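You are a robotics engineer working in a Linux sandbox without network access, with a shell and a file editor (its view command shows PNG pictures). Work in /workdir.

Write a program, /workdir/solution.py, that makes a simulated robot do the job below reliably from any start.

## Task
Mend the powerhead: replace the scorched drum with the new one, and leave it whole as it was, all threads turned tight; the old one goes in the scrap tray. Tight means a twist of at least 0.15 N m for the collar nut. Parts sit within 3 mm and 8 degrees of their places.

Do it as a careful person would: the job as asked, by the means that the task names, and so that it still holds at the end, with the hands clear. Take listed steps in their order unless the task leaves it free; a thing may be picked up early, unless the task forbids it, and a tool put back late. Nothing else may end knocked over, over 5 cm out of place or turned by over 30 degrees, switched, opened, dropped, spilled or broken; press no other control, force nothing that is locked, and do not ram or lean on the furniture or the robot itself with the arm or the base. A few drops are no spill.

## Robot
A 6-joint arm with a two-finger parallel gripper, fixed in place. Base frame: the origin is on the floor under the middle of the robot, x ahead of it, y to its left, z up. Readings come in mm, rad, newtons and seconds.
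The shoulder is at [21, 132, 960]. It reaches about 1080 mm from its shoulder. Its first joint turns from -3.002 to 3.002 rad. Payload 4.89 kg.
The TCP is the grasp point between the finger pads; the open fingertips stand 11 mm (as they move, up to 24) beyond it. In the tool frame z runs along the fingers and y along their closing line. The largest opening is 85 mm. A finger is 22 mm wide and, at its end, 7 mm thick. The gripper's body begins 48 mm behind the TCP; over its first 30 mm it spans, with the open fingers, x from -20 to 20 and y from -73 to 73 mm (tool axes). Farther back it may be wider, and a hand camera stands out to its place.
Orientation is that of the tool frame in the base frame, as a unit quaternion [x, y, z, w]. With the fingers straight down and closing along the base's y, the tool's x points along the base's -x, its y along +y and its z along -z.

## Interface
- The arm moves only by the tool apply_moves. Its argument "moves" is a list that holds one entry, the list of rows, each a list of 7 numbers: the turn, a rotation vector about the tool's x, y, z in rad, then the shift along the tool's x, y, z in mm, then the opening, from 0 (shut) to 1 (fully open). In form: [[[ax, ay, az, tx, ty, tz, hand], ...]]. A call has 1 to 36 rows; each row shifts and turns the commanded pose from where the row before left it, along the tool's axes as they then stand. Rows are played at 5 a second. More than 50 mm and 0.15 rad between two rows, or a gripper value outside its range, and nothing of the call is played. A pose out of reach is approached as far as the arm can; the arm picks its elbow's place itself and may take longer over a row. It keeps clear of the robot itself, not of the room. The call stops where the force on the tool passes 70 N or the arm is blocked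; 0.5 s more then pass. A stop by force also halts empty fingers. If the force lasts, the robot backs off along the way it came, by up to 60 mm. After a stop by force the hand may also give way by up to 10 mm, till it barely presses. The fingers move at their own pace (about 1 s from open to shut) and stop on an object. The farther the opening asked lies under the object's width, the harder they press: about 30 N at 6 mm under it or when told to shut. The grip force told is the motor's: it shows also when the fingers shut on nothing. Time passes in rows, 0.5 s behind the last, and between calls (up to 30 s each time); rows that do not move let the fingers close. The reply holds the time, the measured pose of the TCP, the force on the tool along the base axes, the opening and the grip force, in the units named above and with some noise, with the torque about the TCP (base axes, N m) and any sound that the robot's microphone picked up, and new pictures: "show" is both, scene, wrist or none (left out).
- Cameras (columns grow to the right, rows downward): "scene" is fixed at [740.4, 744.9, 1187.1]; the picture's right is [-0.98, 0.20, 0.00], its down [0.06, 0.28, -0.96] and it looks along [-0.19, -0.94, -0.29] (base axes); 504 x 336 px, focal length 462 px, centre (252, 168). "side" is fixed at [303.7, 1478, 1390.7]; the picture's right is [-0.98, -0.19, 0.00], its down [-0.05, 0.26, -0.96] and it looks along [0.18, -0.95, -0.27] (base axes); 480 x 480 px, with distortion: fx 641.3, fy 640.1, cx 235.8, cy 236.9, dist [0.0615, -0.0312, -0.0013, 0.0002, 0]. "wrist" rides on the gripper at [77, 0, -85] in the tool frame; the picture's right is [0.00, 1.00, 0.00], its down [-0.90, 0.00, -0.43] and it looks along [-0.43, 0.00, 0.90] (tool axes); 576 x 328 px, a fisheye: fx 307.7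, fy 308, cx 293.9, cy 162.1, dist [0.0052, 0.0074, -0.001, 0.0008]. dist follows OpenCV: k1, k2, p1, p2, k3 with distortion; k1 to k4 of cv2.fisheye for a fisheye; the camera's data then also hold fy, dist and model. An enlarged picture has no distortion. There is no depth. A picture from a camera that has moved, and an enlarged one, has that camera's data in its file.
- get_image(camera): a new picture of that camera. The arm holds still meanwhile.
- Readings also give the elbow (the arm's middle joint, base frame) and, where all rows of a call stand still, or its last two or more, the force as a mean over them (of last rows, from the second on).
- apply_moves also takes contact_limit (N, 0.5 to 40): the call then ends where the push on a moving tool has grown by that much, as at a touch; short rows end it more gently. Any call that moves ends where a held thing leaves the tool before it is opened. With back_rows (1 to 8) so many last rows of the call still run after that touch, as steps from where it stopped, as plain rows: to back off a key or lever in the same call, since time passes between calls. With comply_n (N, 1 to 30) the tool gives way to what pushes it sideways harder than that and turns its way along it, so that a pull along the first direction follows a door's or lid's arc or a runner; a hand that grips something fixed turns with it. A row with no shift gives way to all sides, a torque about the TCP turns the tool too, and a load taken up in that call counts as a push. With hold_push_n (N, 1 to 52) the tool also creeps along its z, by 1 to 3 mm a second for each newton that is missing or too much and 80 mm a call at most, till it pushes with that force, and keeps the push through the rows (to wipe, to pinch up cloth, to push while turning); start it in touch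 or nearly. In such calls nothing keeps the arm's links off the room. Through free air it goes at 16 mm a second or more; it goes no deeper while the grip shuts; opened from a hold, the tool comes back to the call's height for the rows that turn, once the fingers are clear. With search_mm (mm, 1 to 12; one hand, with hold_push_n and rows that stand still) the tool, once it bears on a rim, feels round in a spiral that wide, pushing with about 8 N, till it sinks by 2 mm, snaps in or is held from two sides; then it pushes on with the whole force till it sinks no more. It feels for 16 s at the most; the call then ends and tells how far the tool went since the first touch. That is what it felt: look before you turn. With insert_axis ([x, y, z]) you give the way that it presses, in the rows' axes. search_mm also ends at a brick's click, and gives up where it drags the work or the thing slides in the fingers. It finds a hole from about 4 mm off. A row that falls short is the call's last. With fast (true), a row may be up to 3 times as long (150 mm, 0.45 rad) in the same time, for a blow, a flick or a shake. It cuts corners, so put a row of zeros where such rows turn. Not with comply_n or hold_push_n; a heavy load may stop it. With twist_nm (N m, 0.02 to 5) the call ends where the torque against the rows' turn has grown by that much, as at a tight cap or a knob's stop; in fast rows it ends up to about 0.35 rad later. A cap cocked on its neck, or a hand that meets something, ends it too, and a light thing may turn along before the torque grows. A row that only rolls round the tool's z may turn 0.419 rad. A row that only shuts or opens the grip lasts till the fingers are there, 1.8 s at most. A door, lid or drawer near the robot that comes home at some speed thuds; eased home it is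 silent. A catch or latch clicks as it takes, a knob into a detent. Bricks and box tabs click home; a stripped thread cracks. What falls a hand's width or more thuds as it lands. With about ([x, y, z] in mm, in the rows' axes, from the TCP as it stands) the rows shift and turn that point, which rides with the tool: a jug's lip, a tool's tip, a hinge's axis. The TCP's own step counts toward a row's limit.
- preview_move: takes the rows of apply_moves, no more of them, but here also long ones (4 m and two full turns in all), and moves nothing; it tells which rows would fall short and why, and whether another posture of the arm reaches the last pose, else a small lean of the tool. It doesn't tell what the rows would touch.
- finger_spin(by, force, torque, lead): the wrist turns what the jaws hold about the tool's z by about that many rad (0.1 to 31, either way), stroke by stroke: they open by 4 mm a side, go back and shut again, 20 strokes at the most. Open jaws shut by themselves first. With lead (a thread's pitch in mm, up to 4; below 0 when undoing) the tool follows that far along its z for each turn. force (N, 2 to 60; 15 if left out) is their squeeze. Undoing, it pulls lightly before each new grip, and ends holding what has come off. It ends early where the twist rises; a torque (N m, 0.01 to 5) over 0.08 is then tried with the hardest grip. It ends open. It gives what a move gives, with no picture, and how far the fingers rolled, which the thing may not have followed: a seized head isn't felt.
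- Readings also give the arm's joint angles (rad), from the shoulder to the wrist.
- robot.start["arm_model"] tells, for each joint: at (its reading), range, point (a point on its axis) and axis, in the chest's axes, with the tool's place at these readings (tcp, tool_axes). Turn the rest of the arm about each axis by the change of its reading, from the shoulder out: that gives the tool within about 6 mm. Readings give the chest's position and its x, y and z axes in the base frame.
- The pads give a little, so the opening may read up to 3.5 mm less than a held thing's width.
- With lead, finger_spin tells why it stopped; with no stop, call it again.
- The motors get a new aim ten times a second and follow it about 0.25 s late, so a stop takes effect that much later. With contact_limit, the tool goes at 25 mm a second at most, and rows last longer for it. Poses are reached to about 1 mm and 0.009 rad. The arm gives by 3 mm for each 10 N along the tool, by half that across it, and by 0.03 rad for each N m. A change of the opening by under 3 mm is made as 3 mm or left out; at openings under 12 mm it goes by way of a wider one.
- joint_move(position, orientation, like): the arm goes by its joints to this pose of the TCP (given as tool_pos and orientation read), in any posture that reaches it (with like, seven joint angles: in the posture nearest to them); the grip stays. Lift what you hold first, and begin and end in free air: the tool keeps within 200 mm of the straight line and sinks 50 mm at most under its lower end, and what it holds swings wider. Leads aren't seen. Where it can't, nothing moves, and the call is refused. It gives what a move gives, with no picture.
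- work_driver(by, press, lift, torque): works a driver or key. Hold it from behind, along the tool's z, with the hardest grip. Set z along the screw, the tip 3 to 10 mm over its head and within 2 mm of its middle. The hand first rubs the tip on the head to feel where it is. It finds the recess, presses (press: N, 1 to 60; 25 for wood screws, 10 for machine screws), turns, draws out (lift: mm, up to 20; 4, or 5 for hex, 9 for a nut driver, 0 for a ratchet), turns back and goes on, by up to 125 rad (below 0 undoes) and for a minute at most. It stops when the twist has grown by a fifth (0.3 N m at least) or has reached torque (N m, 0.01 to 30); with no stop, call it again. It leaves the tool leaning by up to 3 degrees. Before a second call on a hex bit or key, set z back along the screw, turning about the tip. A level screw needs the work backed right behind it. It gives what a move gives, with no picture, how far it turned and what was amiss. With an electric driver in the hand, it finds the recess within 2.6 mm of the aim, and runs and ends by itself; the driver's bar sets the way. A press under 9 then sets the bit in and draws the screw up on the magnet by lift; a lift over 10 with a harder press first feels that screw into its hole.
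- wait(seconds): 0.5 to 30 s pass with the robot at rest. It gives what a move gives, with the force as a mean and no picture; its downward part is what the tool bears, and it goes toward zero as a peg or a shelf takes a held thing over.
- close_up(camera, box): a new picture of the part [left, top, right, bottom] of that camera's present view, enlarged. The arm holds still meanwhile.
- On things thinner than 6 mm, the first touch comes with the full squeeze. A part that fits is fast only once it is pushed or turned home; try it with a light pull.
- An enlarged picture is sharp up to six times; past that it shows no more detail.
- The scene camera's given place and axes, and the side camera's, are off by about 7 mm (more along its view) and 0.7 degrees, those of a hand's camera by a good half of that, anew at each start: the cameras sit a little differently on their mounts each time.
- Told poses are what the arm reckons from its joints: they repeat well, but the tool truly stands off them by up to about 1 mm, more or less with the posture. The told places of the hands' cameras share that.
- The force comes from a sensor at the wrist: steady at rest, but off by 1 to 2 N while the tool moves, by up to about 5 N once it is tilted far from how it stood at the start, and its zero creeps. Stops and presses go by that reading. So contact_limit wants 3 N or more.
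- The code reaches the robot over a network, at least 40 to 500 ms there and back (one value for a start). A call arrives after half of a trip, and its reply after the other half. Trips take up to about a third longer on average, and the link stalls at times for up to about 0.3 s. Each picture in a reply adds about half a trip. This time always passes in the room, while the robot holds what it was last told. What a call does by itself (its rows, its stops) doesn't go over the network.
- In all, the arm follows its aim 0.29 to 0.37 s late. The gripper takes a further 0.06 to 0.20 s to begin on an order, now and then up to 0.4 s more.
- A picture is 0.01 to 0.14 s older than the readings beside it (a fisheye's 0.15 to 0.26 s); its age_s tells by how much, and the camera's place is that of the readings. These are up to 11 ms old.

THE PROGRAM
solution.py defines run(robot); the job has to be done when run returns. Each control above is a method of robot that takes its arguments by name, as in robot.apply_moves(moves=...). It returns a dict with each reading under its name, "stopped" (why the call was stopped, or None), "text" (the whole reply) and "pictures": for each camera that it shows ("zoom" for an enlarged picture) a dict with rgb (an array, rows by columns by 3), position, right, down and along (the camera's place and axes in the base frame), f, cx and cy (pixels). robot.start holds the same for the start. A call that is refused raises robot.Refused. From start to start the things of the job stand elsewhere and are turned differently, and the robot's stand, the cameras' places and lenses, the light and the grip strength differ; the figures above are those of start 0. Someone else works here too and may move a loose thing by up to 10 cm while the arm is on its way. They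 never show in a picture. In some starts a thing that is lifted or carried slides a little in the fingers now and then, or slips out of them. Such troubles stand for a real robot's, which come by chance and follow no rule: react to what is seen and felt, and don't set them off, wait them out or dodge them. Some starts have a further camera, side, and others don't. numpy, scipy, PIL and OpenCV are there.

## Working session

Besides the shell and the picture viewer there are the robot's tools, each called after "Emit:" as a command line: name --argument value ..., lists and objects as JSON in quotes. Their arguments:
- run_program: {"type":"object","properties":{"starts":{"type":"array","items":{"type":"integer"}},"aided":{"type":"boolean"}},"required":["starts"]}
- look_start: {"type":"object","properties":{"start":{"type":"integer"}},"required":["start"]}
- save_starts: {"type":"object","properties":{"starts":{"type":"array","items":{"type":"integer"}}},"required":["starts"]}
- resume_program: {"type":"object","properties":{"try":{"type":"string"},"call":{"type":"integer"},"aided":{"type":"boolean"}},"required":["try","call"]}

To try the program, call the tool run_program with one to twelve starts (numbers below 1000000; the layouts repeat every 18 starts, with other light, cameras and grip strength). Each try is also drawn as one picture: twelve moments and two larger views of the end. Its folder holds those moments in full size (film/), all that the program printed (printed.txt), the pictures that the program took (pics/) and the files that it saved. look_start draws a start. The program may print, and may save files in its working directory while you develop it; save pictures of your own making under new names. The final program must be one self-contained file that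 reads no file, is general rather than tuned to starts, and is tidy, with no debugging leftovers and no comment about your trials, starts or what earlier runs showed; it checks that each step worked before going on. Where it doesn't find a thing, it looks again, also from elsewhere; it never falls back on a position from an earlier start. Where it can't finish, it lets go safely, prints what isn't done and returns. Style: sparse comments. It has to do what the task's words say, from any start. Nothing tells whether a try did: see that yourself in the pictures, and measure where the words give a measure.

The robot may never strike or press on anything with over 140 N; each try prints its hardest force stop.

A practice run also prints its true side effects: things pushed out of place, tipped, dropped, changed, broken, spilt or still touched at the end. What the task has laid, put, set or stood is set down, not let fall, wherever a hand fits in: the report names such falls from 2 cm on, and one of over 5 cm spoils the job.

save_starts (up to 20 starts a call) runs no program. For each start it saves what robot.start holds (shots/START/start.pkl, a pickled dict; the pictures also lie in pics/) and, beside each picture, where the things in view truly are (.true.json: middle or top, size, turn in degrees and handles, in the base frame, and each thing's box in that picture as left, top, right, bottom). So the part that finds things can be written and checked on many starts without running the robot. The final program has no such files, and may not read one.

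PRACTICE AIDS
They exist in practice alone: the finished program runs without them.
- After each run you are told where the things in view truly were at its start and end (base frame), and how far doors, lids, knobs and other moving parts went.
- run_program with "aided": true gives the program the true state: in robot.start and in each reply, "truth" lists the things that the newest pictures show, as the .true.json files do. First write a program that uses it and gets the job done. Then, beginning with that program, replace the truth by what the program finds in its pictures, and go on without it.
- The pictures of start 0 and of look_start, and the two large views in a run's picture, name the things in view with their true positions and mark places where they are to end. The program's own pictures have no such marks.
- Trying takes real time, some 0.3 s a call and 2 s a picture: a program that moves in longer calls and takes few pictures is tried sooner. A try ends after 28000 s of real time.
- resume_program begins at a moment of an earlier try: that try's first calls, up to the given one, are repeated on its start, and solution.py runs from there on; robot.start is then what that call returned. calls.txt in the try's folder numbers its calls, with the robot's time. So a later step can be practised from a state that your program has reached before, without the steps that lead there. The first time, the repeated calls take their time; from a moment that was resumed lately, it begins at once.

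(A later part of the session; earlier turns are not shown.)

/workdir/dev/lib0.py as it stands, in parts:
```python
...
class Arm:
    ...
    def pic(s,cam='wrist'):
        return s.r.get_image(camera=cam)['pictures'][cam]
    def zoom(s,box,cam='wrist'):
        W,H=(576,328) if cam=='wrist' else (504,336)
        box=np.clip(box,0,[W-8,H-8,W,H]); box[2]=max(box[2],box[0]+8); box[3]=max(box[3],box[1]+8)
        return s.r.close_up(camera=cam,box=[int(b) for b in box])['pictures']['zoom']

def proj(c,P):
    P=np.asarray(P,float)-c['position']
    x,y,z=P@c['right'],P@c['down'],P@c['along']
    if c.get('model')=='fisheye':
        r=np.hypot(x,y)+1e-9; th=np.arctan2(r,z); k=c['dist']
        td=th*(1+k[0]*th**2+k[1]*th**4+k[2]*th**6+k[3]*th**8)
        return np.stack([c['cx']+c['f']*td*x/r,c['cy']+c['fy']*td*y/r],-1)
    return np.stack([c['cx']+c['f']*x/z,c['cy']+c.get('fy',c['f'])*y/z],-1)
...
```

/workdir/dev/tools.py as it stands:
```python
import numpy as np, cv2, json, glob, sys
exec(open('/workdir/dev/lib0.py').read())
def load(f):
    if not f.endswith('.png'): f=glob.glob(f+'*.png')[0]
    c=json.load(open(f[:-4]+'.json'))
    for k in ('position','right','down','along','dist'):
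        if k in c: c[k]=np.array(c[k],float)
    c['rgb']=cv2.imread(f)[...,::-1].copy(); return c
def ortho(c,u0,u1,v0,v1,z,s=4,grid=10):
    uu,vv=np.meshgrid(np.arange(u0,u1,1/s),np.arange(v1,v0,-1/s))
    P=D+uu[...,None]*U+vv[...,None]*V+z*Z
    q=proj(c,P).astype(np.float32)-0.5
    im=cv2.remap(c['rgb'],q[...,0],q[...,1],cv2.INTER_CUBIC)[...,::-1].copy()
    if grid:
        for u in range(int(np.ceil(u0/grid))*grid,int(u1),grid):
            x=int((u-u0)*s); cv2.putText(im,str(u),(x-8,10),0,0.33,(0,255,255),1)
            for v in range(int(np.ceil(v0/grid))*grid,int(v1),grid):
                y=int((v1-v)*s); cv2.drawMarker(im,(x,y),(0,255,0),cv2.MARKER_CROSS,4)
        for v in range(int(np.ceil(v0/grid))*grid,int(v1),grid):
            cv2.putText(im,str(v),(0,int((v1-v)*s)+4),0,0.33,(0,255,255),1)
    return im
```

View /workdir/dev/a.png

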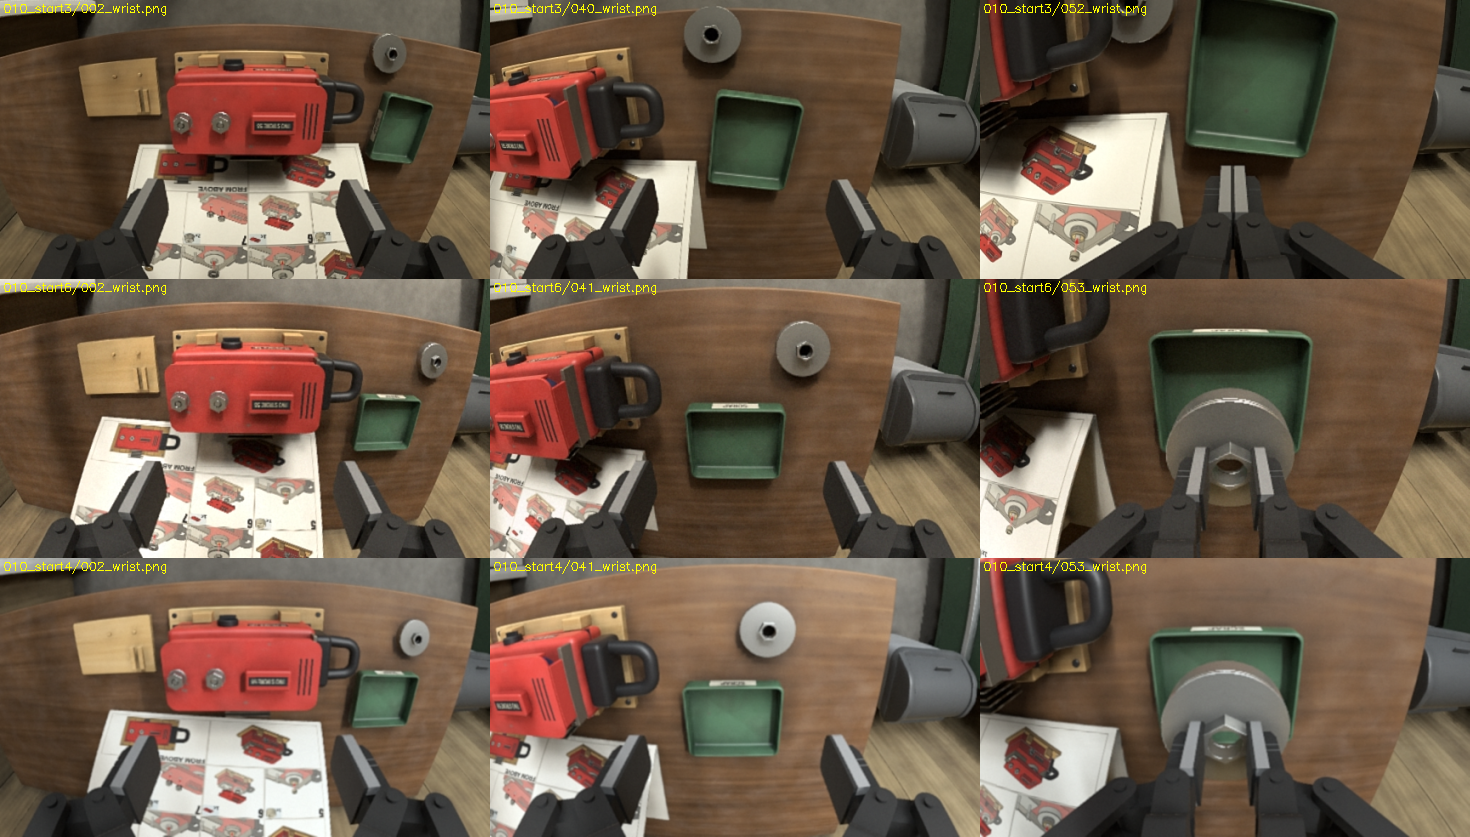

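View /workdir/dev/b.png

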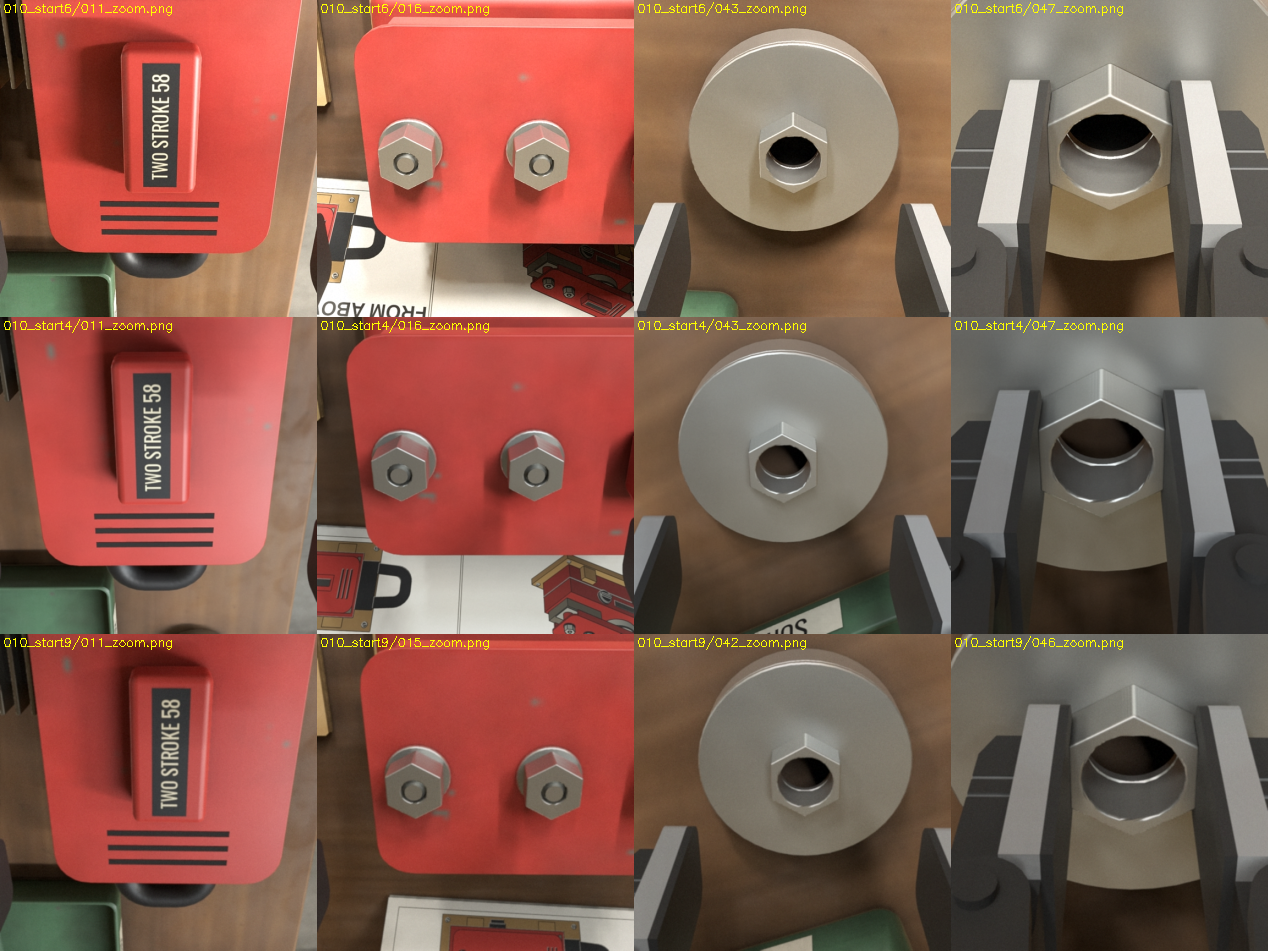

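```bash
cd /workdir; cat > dev/v0.py <<'E'
import numpy as np, cv2
from scipy.spatial.transform import Rotation as Rot
from scipy.optimize import least_squares
UP=np.array([0,0,1.])
def turn(a):
    c,s=np.cos(a),np.sin(a); return np.array([[c,-s,0],[s,c,0],[0,0,1.]])
class View:
    def __init__(self,pic,mount=np.zeros(6)):
        self.pic=pic
        axes=np.array([pic['right'],pic['down'],pic['along']],float)
        self.pos=np.asarray(pic['position'],float)+mount[:3]@axes
        self.axes=Rot.from_rotvec(mount[3:]).as_matrix()@axes
    def pixel(self,P):
        c=self.pic; q=(np.asarray(P,float)-self.pos)@self.axes.T
        x,y,z=q[...,0],q[...,1],q[...,2]
        if c.get('model')=='fisheye':
            r=np.hypot(x,y)+1e-9; t=np.arctan2(r,z)
            k=t*np.polyval([*c['dist'][::-1],1],t*t)/r
        else: k=1/np.maximum(z,1e-3)
        return np.stack([c['cx']+c['f']*k*x,c['cy']+c.get('fy',c['f'])*k*y],-1)
    def plan(self,centre,half,res):
        n=int(round(half*res)); g=np.arange(-n,n+1)/res
        P=np.stack([*np.meshgrid(g,g),np.zeros((2*n+1,)*2)],-1)+centre
        q=(self.pixel(P)-0.5).astype(np.float32)
        rgb=self.pic['rgb'].astype(np.float32)
        dens=np.linalg.norm(q[n,n+1]-q[n,n])
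        if dens>1.3: rgb=cv2.GaussianBlur(rgb,(0,0),0.45*dens)
        im=cv2.remap(rgb,q[...,0],q[...,1],cv2.INTER_LINEAR,borderMode=cv2.BORDER_REPLICATE)
        h,w=rgb.shape[:2]
        seen=(q[...,0]>0)&(q[...,0]<w-1)&(q[...,1]>0)&(q[...,1]<h-1)
        return im,seen
def edge_field(im,seen,sigma=1.2):
    g=cv2.GaussianBlur(np.sqrt(im+8),(0,0),sigma)
    gx,gy=cv2.Sobel(g,-1,1,0)/8,cv2.Sobel(g,-1,0,1)/8
    xx,yy,xy=(gx*gx).sum(-1),(gy*gy).sum(-1),(gx*gy).sum(-1)
    m=np.sqrt(xx+yy)+1e-6
    top=cv2.dilate(m,np.ones((7,7),np.uint8))
    w=seen/(m*np.sqrt(top*top+0.06**2))
    return np.dstack([(xx-yy)*w,2*xy*w]).astype(np.float32)
def ring(d,z=0,facing=False,at=(0,0)):
    n=int(d*16); a=np.arange(n)*2*np.pi/n
    return np.column_stack([at[0]+d/2*np.cos(a),at[1]+d/2*np.sin(a),np.full(n,z),a,np.full(n,facing)])
def polygon(C,z=0):
    out=[]
    for p,q in zip(C,np.roll(C,-1,0)):
        n=int(np.linalg.norm(q-p)*5); t=(np.arange(n)[:,None]+.5)/n
        out.append(np.column_stack([p+(q-p)*t,np.tile([z,np.arctan2(p[0]-q[0],q[1]-p[1]),0],(n,1))]))
    return np.vstack(out)
def hexagon(af,z=0):
    a=np.radians(30+60*np.arange(6)); return polygon(af/3**.5*np.column_stack([np.cos(a),np.sin(a)]),z)
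def box(l,w,z=0,at=(0,0)):
    return polygon(np.array([[1,1],[-1,1],[-1,-1],[1,-1]])*[l/2,w/2]+at,z)
def stencil(shape,yaw,eye,res):
    P=shape[:,:3]@turn(yaw).T; a=shape[:,3]+yaw
    d=eye-P
    keep=(shape[:,4]==0)|(d[:,0]*np.cos(a)+d[:,1]*np.sin(a)>0.2*np.hypot(d[:,0],d[:,1]))
    xy=(P[:,:2]-d[:,:2]*(P[:,2]/d[:,2])[:,None])[keep]*res; a=a[keep]
    return xy,np.column_stack([np.cos(2*a),np.sin(2*a)])/len(a)
def kernel(xy,v,n):
    K=np.zeros((2*n+1,2*n+1,2),np.float32); i=np.floor(xy+n).astype(int); f=xy+n-i
    for dx in (0,1):
        for dy in (0,1):
            w=np.abs(1-dx-f[:,0])*np.abs(1-dy-f[:,1])
            np.add.at(K,(i[:,1]+dy,i[:,0]+dx),v*w[:,None])
    return K
def vertex(a,b,c):
    return float(np.clip(0.5*(a-c)/min(a-2*b+c,-1e-9),-1,1))
def match(view,shape,centre,span,res,yaws=(0.,)):
    st=[stencil(shape,y,view.pos-centre,res) for y in yaws]
    n=int(max(np.abs(xy).max() for xy,_ in st))+2; m=int(span*res)+1
    G=edge_field(*view.plan(centre,(n+m)/res,res))
    S=np.array([cv2.matchTemplate(G,kernel(*s,n),cv2.TM_CCORR) for s in st])
    k,j,i=np.unravel_index(S[:,1:-1,1:-1].argmax(),S[:,1:-1,1:-1].shape); j+=1;i+=1
    p=centre+np.array([i-m+vertex(*S[k,j,i-1:i+2]),j-m+vertex(*S[k,j-1:j+2,i]),0])/res
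    yaw=yaws[k]
    if 0<k<len(yaws)-1: yaw+=vertex(*S[k-1:k+2,j-1:j+2,i-1:i+2].max((1,2)))*(yaws[1]-yaws[0])
    return p,yaw,float(S[k,j,i])
E
cat > dev/cal0.py <<'E'
import sys; sys.path.insert(0,'/workdir/dev')
from tools import load,U,V,Z
from v0 import *
import glob
Ds={5:(583.42,-456.08),3:(618.92,-349.58),6:(689.42,-349.58),4:(724.42,-385.58),17:(512.42,-385.58),9:(689.42,-420.58)}
Y=np.radians(-135)
def marks(ll=46,lw=12,vl=46,vw=2.5,vp=7,af=19,bore=8.6):
    return [(box(ll,lw),16,866),(np.vstack([box(vw,vl,at=(k*vp,0)) for k in (-1,0,1)]),-32,852),(np.vstack([hexagon(af),ring(bore)]),77,865),(np.vstack([hexagon(af),ring(bore)]),125,865)]
def calib(s,M=None,verbose=True):
    M=M or marks()
    D=np.array([*Ds[s],0]); pics=[load(f) for f in sorted(glob.glob(f'/workdir/runs/010_start{s}/pics/*zoom.png'))[:5]]
    mount=np.zeros(6); X=np.array([D+u*U+z*Z for _,u,z in M])
    for span,res in ((9,2),(1.5,5),(1,5)):
        obs=[]
        for i,c in enumerate(pics):
            v=View(c,mount)
            for k,(sh,_,_) in enumerate(M):
                q=v.pixel(X[k]+sh[:,:3]@turn(Y).T)
                if q.min()<5 or q.max()>570: continue
                p,y,sc=match(v,sh,X[k],span,res,(Y,))
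                obs.append((i,k,v.pixel(p),sc))
        def f(x):
            P=X+np.c_[x[6:].reshape(-1,2),np.zeros(4)]
            r=[]
            for i,k,q,sc in obs:
                v=View(pics[i],x[:6]); r.append((v.pixel(P[k])-q)*np.linalg.norm(P[k]-v.pos)/pics[i]['f']/0.1)
            return np.r_[np.ravel(r),x[:3]/4,x[3:6]/0.008]
        o=least_squares(f,np.r_[mount,np.zeros(8)],loss='soft_l1',x_scale=np.r_[[1]*3,[.005]*3,[1]*8])
        mount=o.x[:6]; X[:,:2]+=o.x[6:].reshape(-1,2)
    if verbose:
        print(s,np.round(mount[:3],2),np.round(np.degrees(mount[3:]),2),'rms',np.round(np.sqrt(np.mean(o.fun[:-6]**2))*0.1,3),np.round([o[3] for o in obs],2))
        print('   ',np.round([[(p-D)@U,(p-D)@V] for p in X],2).ravel())
    return mount,X,pics
if __name__=='__main__':
    for s in Ds: calib(s)
E
time python3 dev/cal0.py
```

```text
5 [-2.82  1.66 -4.23] [-0.11 -0.18 -0.13] rms 0.078 [0.91 0.89 0.89 0.88 0.91 0.83 0.89 0.87 0.7  0.66]
    [ 13.41   0.43 -33.27  -0.87  76.01   0.68 123.96   0.74]
3 [-0.99  1.18 -3.78] [-0.41  0.2   0.08] rms 0.098 [0.9  0.87 0.9  0.87 0.86 0.8  0.9  0.87 0.79 0.75]
    [ 13.7   -0.46 -33.08  -1.04  76.5   -0.47 124.45  -0.75]
6 [-0.3  -1.74 -2.4 ] [0.22 0.03 0.02] rms 0.379 [0.89 0.89 0.88 0.88 0.9  0.81 0.88 0.89 0.77 0.75]
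    [ 15.07   0.83 -31.5    0.33  78.4    0.97 126.07   0.68]
4 [ 1.16  1.31 -0.69] [ 0.08 -0.49 -0.13] rms 0.333 [0.9  0.91 0.88 0.92 0.86 0.9  0.85 0.92 0.78 0.78]
    [ 13.92   0.28 -32.65   0.26  77.18  -0.   124.83   0.09]
17 [-0.92  1.98 10.8 ] [-1.52  0.25  0.08] rms 0.275 [0.76 0.89 0.71 0.85 0.76 0.8  0.72 0.84 0.61 0.65]
    [ 13.11   0.3  -32.15   0.66  77.2   -0.09 123.13   0.31]
9 [-2.67  1.51  2.99] [0.1  0.26 0.06] rms 0.426 [0.89 0.88 0.9  0.9  0.89 0.87 0.9  0.89 0.76 0.76]
    [ 14.05   0.55 -32.55   0.53  77.1    0.6  124.81   0.29]
real	0m2.833s
user	0m2.671s
sys	0m0.222s
```

```bash
cd /workdir; cat > dev/t1.py <<'E'
from cal0 import *
def prof(v,c,dirn,half,res=20,w=3):
    t=np.arange(-half,half,1/res); n=np.cross(Z,dirn)
    P=c+t[:,None,None]*dirn+np.linspace(-w,w,15)[None,:,None]*n
    q=(v.pixel(P)-.5).astype(np.float32)
    im=cv2.remap(v.pic['rgb'].astype(np.float32),q[...,0],q[...,1],cv2.INTER_CUBIC).mean(1)[:,0]
    g=np.gradient(cv2.GaussianBlur(im[:,None],(1,0),0,sigmaY=2)[:,0]); a=np.abs(g)
    return [round(t[i]+vertex(*a[i-1:i+2])/res,2) for i in range(1,len(t)-1) if a[i]>a[i-1] and a[i]>=a[i+1] and a[i]>0.35*a.max()]
for s in (5,3):
    mount,X,pics=calib(s)
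    for i in (0,1,2,3):
        v=View(pics[i],mount)
        print(i,'label u',np.array(prof(v,X[0]+4.8*V,U,25,w=.5)),'v',np.array(prof(v,X[0]+21*U,V,9,w=.5)),'vent u',np.array(prof(v,X[1],U,11)),'v',np.array(prof(v,X[1],V,28,w=.7)))
E
cd dev; python3 t1.py
```

```text
5 [-2.82  1.66 -4.23] [-0.11 -0.18 -0.13] rms 0.078 [0.91 0.89 0.89 0.88 0.91 0.83 0.89 0.87 0.7  0.66]
    [ 13.41   0.43 -33.27  -0.87  76.01   0.68 123.96   0.74]
0 label u [-22.86  22.99] v [-6.04  5.9 ] vent u [-8.32 -5.71 -1.31  1.29  5.7   8.28] v [-22.82  25.26]
1 label u [-22.95  22.81] v [-5.86  6.02] vent u [-8.27 -5.65 -1.28  1.38  5.74  8.38] v [-22.81  25.37]
2 label u [-22.87  22.91] v [-5.87  6.03] vent u [-8.39 -5.61 -1.41  1.34  5.56  8.32] v [-22.73  25.29]
3 label u [-23.02  22.86] v [-5.86  6.05] vent u [-8.55 -5.9  -1.52  1.1   5.49  8.1 ] v [-22.67  25.56]
3 [-0.99  1.18 -3.78] [-0.41  0.2   0.08] rms 0.098 [0.9  0.87 0.9  0.87 0.86 0.8  0.9  0.87 0.79 0.75]
    [ 13.7   -0.46 -33.08  -1.04  76.5   -0.47 124.45  -0.75]
0 label u [-22.96  23.03] v [-6.14  5.84] vent u [-8.3  -5.65 -1.29  1.34  5.72  8.34] v [-23.11  25.07]
1 label u [-22.92  23.15] v [-6.13  5.84] vent u [-8.21 -5.53 -1.19  1.47  5.83  8.53] v [-23.29  24.99]
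2 label u [-22.84  23.14] v [-6.08  5.87] vent u [-8.46 -5.63 -1.45  1.35  5.58  8.37] v [-23.15  25.06]
3 label u [-23.12  22.93] v [-6.11  5.89] vent u [-8.6  -5.9  -1.56  1.1   5.46  8.11] v [-23.15  25.24]
```

```bash
cd /workdir/dev; sed -i 's/vl=46,vw=2.5/vl=48,vw=2.65/; s/,16,866)/,14,866)/; s/,-32,852)/,-32.5,852)/' cal0.py; python3 cal0.py; cat > t2.py <<'E'
from cal0 import *
mount,X,pics=calib(5,verbose=False)
ax=X[2]+(X[2]-X[3])/48*77
def radial(v,c,r0,r1,angs,res=20):
    t=np.arange(r0,r1,1/res); out=[]
    for a in angs:
        P=c+t[:,None,None]*np.stack([np.cos(a+np.linspace(-.04,.04,7)),np.sin(a+np.linspace(-.04,.04,7)),np.zeros(7)],-1)[None]
        q=(v.pixel(P)-.5).astype(np.float32)
        im=np.sqrt(8+cv2.remap(v.pic['rgb'].astype(np.float32),q[...,0],q[...,1],cv2.INTER_CUBIC).mean(1))
        g=np.linalg.norm(np.gradient(cv2.GaussianBlur(im,(1,0),0,sigmaY=1.5),axis=0),axis=1)
        out.append([round(float(t[i]),2) for i in range(1,len(t)-1) if g[i]>g[i-1] and g[i]>=g[i+1] and g[i]>0.25*g.max()])
    return out
ims=[]
for f,z,half in (('009_start5/pics/099',848,16),('009_start5/pics/127',841,20),('009_start5/pics/148',833,20),('009_start5/pics/169',834,16),('009_start5/pics/169',846,8),('004_start5/pics/018',865,16)):
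    v=View(load('/workdir/runs/'+f),mount); c=(X[2] if z==865 else ax).copy(); c[2]=z
    print(f,z,radial(v,c,2,half,[Y,Y+np.pi]))
    im,_=v.plan(c,half,200/half); im=im.astype(np.uint8)[...,::-1].copy(); cv2.drawMarker(im,(200,200),(0,255,0),0,12); ims.append(im[:400,:400])
cv2.imwrite('a.png',np.vstack([np.hstack(ims[:3]),np.hstack(ims[3:])]))
E
python3 t2.py
```

```text
5 [-3.01  1.36 -4.53] [-0.01 -0.23 -0.15] rms 0.049 [0.93 0.91 0.91 0.92 0.92 0.93 0.93 0.89 0.75 0.75]
    [ 13.47   0.45 -33.37   0.43  76.03   0.28 124.04   0.33]
3 [-0.93  1.33 -3.48] [-0.47  0.23  0.1 ] rms 0.067 [0.89 0.89 0.91 0.89 0.9  0.86 0.91 0.89 0.79 0.74]
    [ 13.71  -0.48 -32.94  -0.11  76.58  -0.5  124.43  -0.76]
6 [-0.32 -1.55 -2.25] [0.14 0.05 0.01] rms 0.104 [0.89 0.9  0.89 0.91 0.9  0.87 0.88 0.9  0.76 0.74]
    [ 15.17   0.81 -31.36   1.14  78.49   0.93 126.1    0.64]
4 [ 0.94  0.54 -1.1 ] [ 0.34 -0.5  -0.18] rms 0.072 [0.94 0.91 0.91 0.92 0.93 0.92 0.93 0.9  0.76 0.74]
    [ 14.09   0.34 -32.63   0.32  77.32  -0.02 125.1    0.02]
17 [-1.45  1.38  8.63] [-1.39  0.07  0.04] rms 0.323 [0.85 0.85 0.82 0.81 0.81 0.78 0.8  0.82 0.66 0.62]
    [ 13.42   0.3  -32.56  -0.12  77.06   0.19 123.74   0.49]
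9 [-2.91  0.89  2.99] [0.31 0.21 0.06] rms 0.055 [0.87 0.88 0.88 0.89 0.87 0.89 0.88 0.89 0.77 0.77]
    [ 14.1    0.6  -32.53   0.89  77.2    0.54 124.91   0.22]
009_start5/pics/099 848 [[3.9, 5.0, 5.3, 5.65, 9.35], [4.25, 4.55, 4.95, 5.4, 8.65, 13.15]]
009_start5/pics/127 841 [[2.65, 5.0, 5.45, 5.65, 13.3, 15.0, 15.35], [2.4, 4.25, 4.55, 11.75, 12.3, 12.8, 14.4]]
009_start5/pics/148 833 [[5.35, 6.9, 8.45, 8.7, 11.05, 11.4], [4.55, 6.05, 7.25, 7.55, 8.2, 10.2, 10.5]]
009_start5/pics/169 834 [[5.3, 6.85, 8.3, 8.6, 10.55, 10.85], [4.7, 6.15, 7.5, 7.8, 8.2, 10.15]]
009_start5/pics/169 846 [[4.05, 5.35], [4.45]]
004_start5/pics/018 865 [[3.4, 4.7, 9.85], [2.6, 3.7, 4.0, 10.5]]
```

View /workdir/dev/a.png

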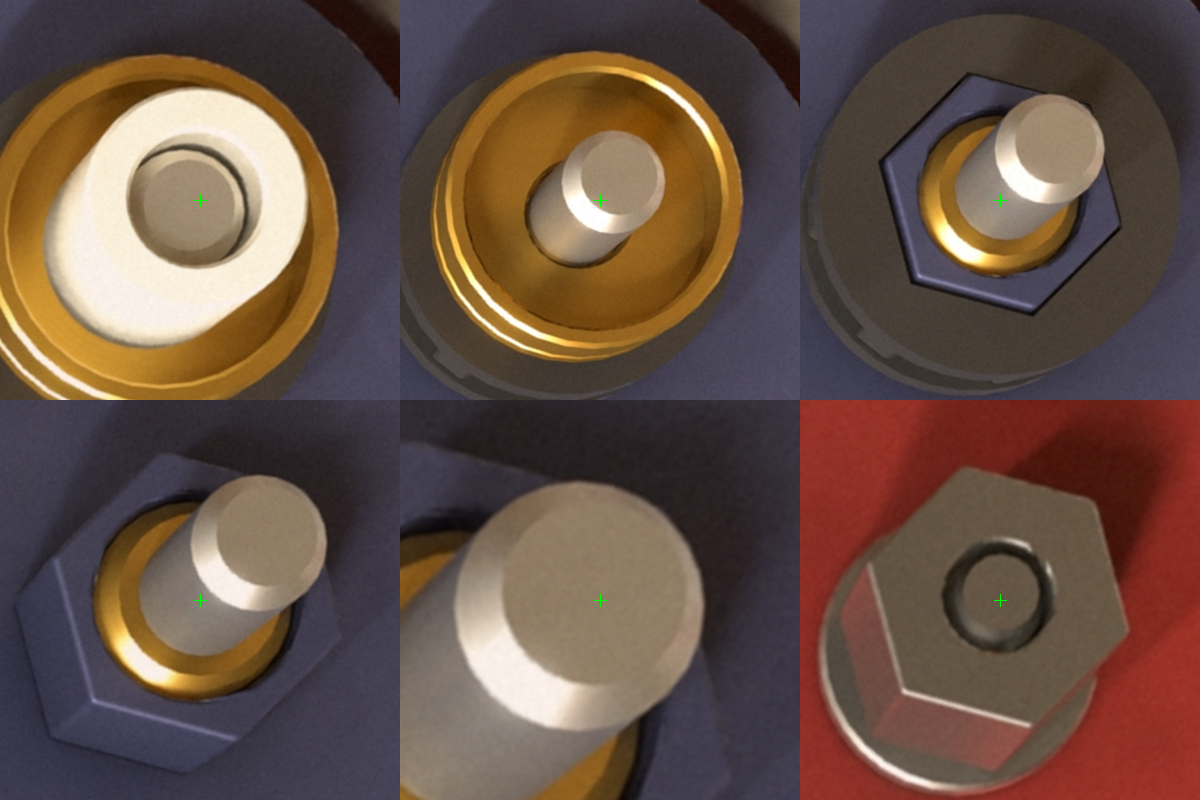

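```bash
cd /workdir/dev; cat > t3.py <<'E'
from cal0 import *
import tools
mount,X,pics=calib(3,verbose=False)
D=np.array([*Ds[3],0.]); tools.D=D
def fix(f):
    c=load(f); v=View(c,mount); c=dict(c); c['position']=v.pos; c['right'],c['down'],c['along']=v.axes; return c
def side(c,u0,u1,z0,z1,v,s):
    uu,zz=np.meshgrid(np.arange(u0,u1,1/s),np.arange(z1,z0,-1/s))
    q=tools.proj(c,tools.D+uu[...,None]*U+v*V+zz[...,None]*Z).astype(np.float32)-.5
    im=cv2.remap(c['rgb'],q[...,0],q[...,1],cv2.INTER_CUBIC)[...,::-1].copy()
    for u in range(u0,u1,20):
        cv2.putText(im,str(u),(int((u-u0)*s)-8,10),0,0.33,(0,255,255),1)
        for z in range(z0,z1,20): cv2.drawMarker(im,(int((u-u0)*s),int((z1-z)*s)),(0,255,0),0,4); cv2.putText(im,str(z),(0,int((z1-z)*s)),0,0.33,(0,255,255),1)
    return im
P='/workdir/runs/010_start3/pics/'
a=tools.ortho(fix(P+'040_wrist.png'),-240,0,-120,120,760,2,20)
b=tools.ortho(fix(P+'002_wrist.png'),-240,0,-120,120,760,2,20)
c=tools.ortho(fix(P+'052_wrist.png'),-240,0,-120,120,760,2,20)
d=tools.ortho(fix(P+'002_wrist.png'),-560,880,-200,200,720,1,50)
cv2.imwrite('a.png',np.vstack([np.hstack([a,b,c]),d]))
E
python3 t3.py
```

```text
(no output)
```

View /workdir/dev/a.png

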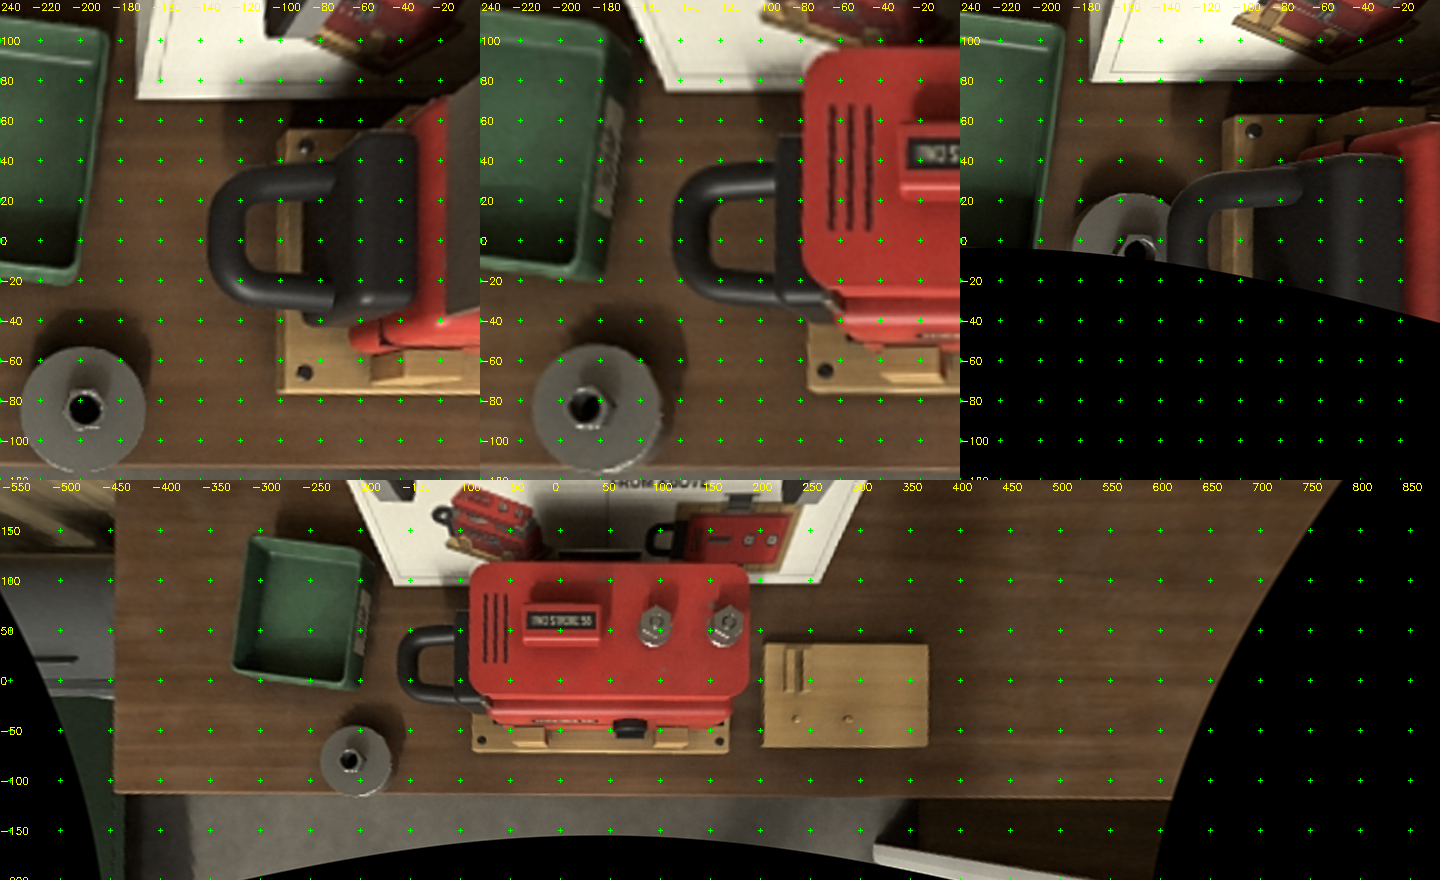

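```bash
cd /workdir; mkdir -p src; cat > src/a_vision.py <<'E'
"""Replace the scorched clutch drum of the powerhead. Lengths are in mm, angles in rad."""
from dataclasses import dataclass

import cv2
import numpy as np
from scipy.optimize import least_squares
from scipy.spatial.transform import Rotation as Rot

UP = np.array([0., 0., 1.])
SIXTH = np.pi / 3


class Trouble(Exception):
    """A step did not work."""


class Slipped(Trouble):
    """The held part left the fingers."""


def turn(angle):
    c, s = np.cos(angle), np.sin(angle)
    return np.array([[c, -s, 0], [s, c, 0], [0, 0, 1.]])


def nearest(angle, to, period=2 * np.pi):
    return to + (angle - to + period / 2) % period - period / 2


def apart(a, b):
    return float(np.hypot(a[0] - b[0], a[1] - b[1]))


def level(point, z):
    return np.array([point[0], point[1], z], float)


# ---------------------------------------------------------------- seeing

class View:
    """A picture with its camera, corrected by the measured error of the mount."""

    def __init__(self, pic, mount=np.zeros(6)):
        self.pic = pic
        axes = np.array([pic['right'], pic['down'], pic['along']], float)
        self.pos = np.asarray(pic['position'], float) + mount[:3] @ axes
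        self.axes = Rot.from_rotvec(mount[3:]).as_matrix() @ axes

    def pixel(self, points):
        pic = self.pic
        x, y, z = np.moveaxis((points - self.pos) @ self.axes.T, -1, 0)
        if pic.get('model') == 'fisheye':
            r = np.hypot(x, y) + 1e-9
            t = np.arctan2(r, z)
            k = t * np.polyval([*pic['dist'][::-1], 1], t * t) / r
        else:
            k = 1 / np.maximum(z, 1e-3)
        return np.stack([pic['cx'] + pic['f'] * k * x, pic['cy'] + pic.get('fy', pic['f']) * k * y], -1)

    def shows(self, points):
        q = self.pixel(points)
        return bool((q > 4).all() and (q < np.array(self.pic['rgb'].shape[1::-1]) - 4).all())

    def plan(self, centre, half, res):
        """The level plane round centre as seen from straight above, at res pixels a mm."""
        n = int(round(half * res))
        steps = np.arange(-n, n + 1) / res
        grid = np.stack([*np.meshgrid(steps, steps), np.zeros((2 * n + 1,) * 2)], -1)
        q = (self.pixel(grid + centre) - 0.5).astype(np.float32)
        rgb = self.pic['rgb'].astype(np.float32)
        density = min(np.linalg.norm(q[n, n + 1] - q[n, n]), 12)
        if density > 1.3:
            rgb = cv2.GaussianBlur(rgb, (0, 0), 0.45 * density)
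        image = cv2.remap(rgb, q[..., 0], q[..., 1], cv2.INTER_LINEAR, borderMode=cv2.BORDER_REPLICATE)
        return image, ((q > 0) & (q < np.array(rgb.shape[1::-1]) - 1)).all(-1)


# An outline is an array of edge points: x, y, z, the edge's outward heading, and
# whether the edge shows only on the camera's side.

def ring(diameter, z=0., facing=False, at=(0, 0)):
    a = np.linspace(0, 2 * np.pi, int(diameter * 16), endpoint=False)
    return np.column_stack([at[0] + diameter / 2 * np.cos(a), at[1] + diameter / 2 * np.sin(a),
                            np.full(len(a), z), a, np.full(len(a), facing)])


def polygon(corners, z):
    sides = []
    for p, q in zip(corners, np.roll(corners, -1, 0)):
        n = int(np.linalg.norm(q - p) * 5)
        rest = np.tile([z, np.arctan2(p[0] - q[0], q[1] - p[1]), 0], (n, 1))
        sides.append(np.column_stack([p + (q - p) * (np.arange(n)[:, None] + 0.5) / n, rest]))
    return np.vstack(sides)


def hexagon(flats, z=0.):
    a = (np.arange(6) + 0.5) * SIXTH
    return polygon(flats / np.sqrt(3) * np.column_stack([np.cos(a), np.sin(a)]), z)


def oblong(length, width, z=0., at=(0, 0)):
    return polygon(np.array([[1, 1], [-1, 1], [-1, -1], [1, -1]]) * [length / 2, width / 2] + at, z)


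def join(*outlines):
    return np.vstack(outlines)


def edge_field(image, seen):
    """Edge directions as doubled-angle vectors, about 1 long on every clear edge."""
    soft = cv2.GaussianBlur(np.sqrt(image + 8), (0, 0), 1.2)
    gx, gy = cv2.Sobel(soft, -1, 1, 0) / 8, cv2.Sobel(soft, -1, 0, 1) / 8
    xx, yy, xy = (gx * gx).sum(-1), (gy * gy).sum(-1), (gx * gy).sum(-1)
    size = np.sqrt(xx + yy) + 1e-6
    weight = seen / (size * np.hypot(cv2.dilate(size, np.ones((7, 7), np.uint8)), 0.06))
    return np.dstack([(xx - yy) * weight, 2 * xy * weight]).astype(np.float32)


def stencil(outline, yaw, eye, res):
    points, heading = outline[:, :3] @ turn(yaw).T, outline[:, 3] + yaw
    sight = eye - points
    towards = sight[:, 0] * np.cos(heading) + sight[:, 1] * np.sin(heading)
    keep = (outline[:, 4] == 0) | (towards > 0.2 * np.hypot(sight[:, 0], sight[:, 1]))
    xy = points[:, :2] - sight[:, :2] * (points[:, 2] / sight[:, 2])[:, None]
    heading = heading[keep]
    return xy[keep] * res, np.column_stack([np.cos(2 * heading), np.sin(2 * heading)]) / len(heading)


def kernel(xy, vectors, n):
    out = np.zeros((2 * n + 1, 2 * n + 1, 2), np.float32)
    cell, frac = np.divmod(xy + n, 1)
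    cell = cell.astype(int)
    for dx, dy in ((0, 0), (0, 1), (1, 0), (1, 1)):
        share = np.abs((1 - dx - frac[:, 0]) * (1 - dy - frac[:, 1]))
        np.add.at(out, (cell[:, 1] + dy, cell[:, 0] + dx), vectors * share[:, None])
    return out


def vertex(a, b, c):
    return float(np.clip(0.5 * (a - c) / min(a - 2 * b + c, -1e-9), -1, 1))


@dataclass
class Fit:
    pos: np.ndarray
    yaw: float
    score: float


def best(fits):
    return max(fits, key=lambda fit: fit.score)


def score_maps(view, outline, centre, span, res, yaws):
    stencils = [stencil(outline, yaw, view.pos - centre, res) for yaw in yaws]
    n, m = int(max(np.abs(xy).max() for xy, _ in stencils)) + 2, int(span * res) + 1
    field = edge_field(*view.plan(centre, (n + m) / res, res))
    return np.array([cv2.matchTemplate(field, kernel(*s, n), cv2.TM_CCORR) for s in stencils]), m


def match(view, outline, centre, span, res, yaws=(0.,)):
    """Where, within span of centre and at its height, the outline lies best on the picture's edges."""
    maps, m = score_maps(view, outline, centre, span, res, yaws)
    inner = maps[:, 1:-1, 1:-1]
    k, j, i = np.add(np.unravel_index(inner.argmax(), inner.shape), (0, 1, 1))
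    shift = np.array([i - m + vertex(*maps[k, j, i - 1:i + 2]), j - m + vertex(*maps[k, j - 1:j + 2, i]), 0])
    yaw = yaws[k]
    if 0 < k < len(yaws) - 1:
        yaw += vertex(*maps[k - 1:k + 2, j - 1:j + 2, i - 1:i + 2].max((1, 2))) * (yaws[1] - yaws[0])
    return Fit(centre + shift / res, float(yaw), float(maps[k, j, i]))


def fan(middle, half, step):
    n = int(np.ceil(half / step))
    return middle + np.arange(-n, n + 1) * step


def measure(view, outline, centre, span, yaw=0., slack=0., res=6.):
    """A coarse match, then a fine one; the yaw is sought within slack."""
    size = np.abs(outline[:, :2]).max()
    step = min(0.1, 3 / res / size * 2)
    fit = match(view, outline, centre, span, res / 3, fan(yaw, slack, step))
    return match(view, outline, fit.pos, 5 / res, res, fan(fit.yaw, step if slack else 0, step / 4))


def along_sight(view, point, z):
    return view.pos + (point - view.pos) * (z - view.pos[2]) / (point[2] - view.pos[2])


def biggest_patch(view, tone, centre, half, res):
    """Middle and area of the largest patch of a colour in the plane round centre."""
    image, seen = view.plan(centre, half, res)
    mask = (tone(*np.moveaxis(image, -1, 0)) & seen).astype(np.uint8)
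    count, _, stats, middles = cv2.connectedComponentsWithStats(cv2.morphologyEx(mask, cv2.MORPH_OPEN, np.ones((3, 3))))
    if count < 2:
        return centre, 0.
    k = 1 + stats[1:, cv2.CC_STAT_AREA].argmax()
    return centre + np.append((middles[k] - len(mask) // 2) / res, 0), stats[k, cv2.CC_STAT_AREA] / res ** 2


def red(r, g, b):
    return (r > 1.9 * g + 10) & (r > 1.7 * b + 10)


def green(r, g, b):
    return (g > 1.08 * r + 2) & (g > b + 2)


def blue(r, g, b):
    return (b > 1.08 * r + 2) & (b > 1.04 * g)

E
cat > src/b_arm.py <<'E'

# ---------------------------------------------------------------- moving

FULL_OPEN = 85.
NO_LEAN = np.zeros(3)


def tool_axes(yaw, lean=NO_LEAN):
    """Fingers down and the camera's side towards yaw, then tipped by the rotation vector lean."""
    return Rot.from_rotvec(lean).as_matrix() @ turn(yaw) @ np.diag([1., -1., -1.])


def tip_length(opening):
    return float(np.interp(opening, [0, 20, 30, 40, 55, 70, 85], [23.8, 24.1, 23.5, 22.4, 19.8, 16, 11]))


class Arm:
    """A pose is seven numbers: the TCP, the yaw (not wrapped) and the lean."""

    def __init__(self, robot):
        self.robot = robot
        self.read(robot.start)
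        self.aim = self.pose.copy()
        self.opening = FULL_OPEN
        self.mount = np.zeros(6)
        self.lens = robot.start['pictures']['wrist']
        self.lens_pos = (self.lens['position'] - self.pos) @ self.axes
        self.lens_axes = View(self.lens).axes @ self.axes

        model = robot.start['arm_model']
        points, side = np.array(model['point']), np.array(model['axis'][1])
        radial = np.cross(side, UP)
        self.shoulder = points[0] + robot.start['chest position']
        self.offset = (model['tcp'] - points[0]) @ side
        self.span = sum(np.linalg.norm(np.cross(points[k + 1] - points[k], side)) for k in (2, 3)) - 12
        self.hand_length = np.linalg.norm(np.cross(model['tcp'] - points[5], radial))
        self.wrist_length = (points[6] - points[5]) @ radial
        self.roll_range = min(model['range'][6][1], -model['range'][6][0]) - 0.22

    def read(self, reply):
        self.pos = np.array(reply['tool_pos'], float)
        self.axes = Rot.from_quat(reply['orientation']).as_matrix()
        self.force = np.array(reply.get('mean force', reply['ft_force']), float)
        self.torque = np.array(reply['torque'], float)
        self.width = reply['gripper_width']
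        self.stopped = reply['stopped'] or ''
        hinge = np.cross(-UP, self.axes[:, 2])
        lean = hinge * np.arctan2(np.linalg.norm(hinge), -self.axes[2, 2]) / max(np.linalg.norm(hinge), 1e-9)
        x = Rot.from_rotvec(-lean).apply(self.axes[:, 0])
        joints = reply['joint angles']
        self.yaw = nearest(np.arctan2(x[1], x[0]), np.pi + joints[0] - joints[6])
        self.pose = np.array([*self.pos, self.yaw, *lean])
        self.reply = reply  #DBG

    def bearing(self, pos):
        away = pos - self.shoulder
        return np.arctan2(away[1], away[0]) - np.arcsin(self.offset / np.hypot(away[0], away[1]))

    def yaw_limits(self, pos):
        middle = np.pi + self.bearing(pos)
        return middle - self.roll_range, middle + self.roll_range

    def reaches(self, pos, lean=NO_LEAN):
        fingers = Rot.from_rotvec(lean).apply(-UP)
        wrist = pos - self.hand_length * fingers
        radial = turn(self.bearing(wrist))[:, 0]
        link = np.cross(np.cross(fingers, radial), fingers)
        away = wrist - self.wrist_length * link / np.linalg.norm(link) - self.shoulder
        return np.hypot(away @ radial, away[2]) < self.span

    def play(self, rows, **options):
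        rows = [[float(x) for x in row[:6]] + [float(row[6]) / FULL_OPEN] for row in rows]
        for k in range(0, len(rows), 36):
            self.read(self.robot.apply_moves(moves=[rows[k:k + 36]], **options))
            trace(self, len(rows), options)  #DBG
            if self.stopped:
                break
        if self.stopped or np.linalg.norm(self.pos - self.aim[:3]) > 8:
            self.aim = self.pose.copy()
        if 'left the tool' in self.stopped:
            raise Slipped('a part slipped out of the fingers')

    def still(self, count=1):
        return [[0] * 6 + [self.opening]] * count

    def move(self, pos=None, yaw=None, lean=None, step=45., touch=None, rest=1):
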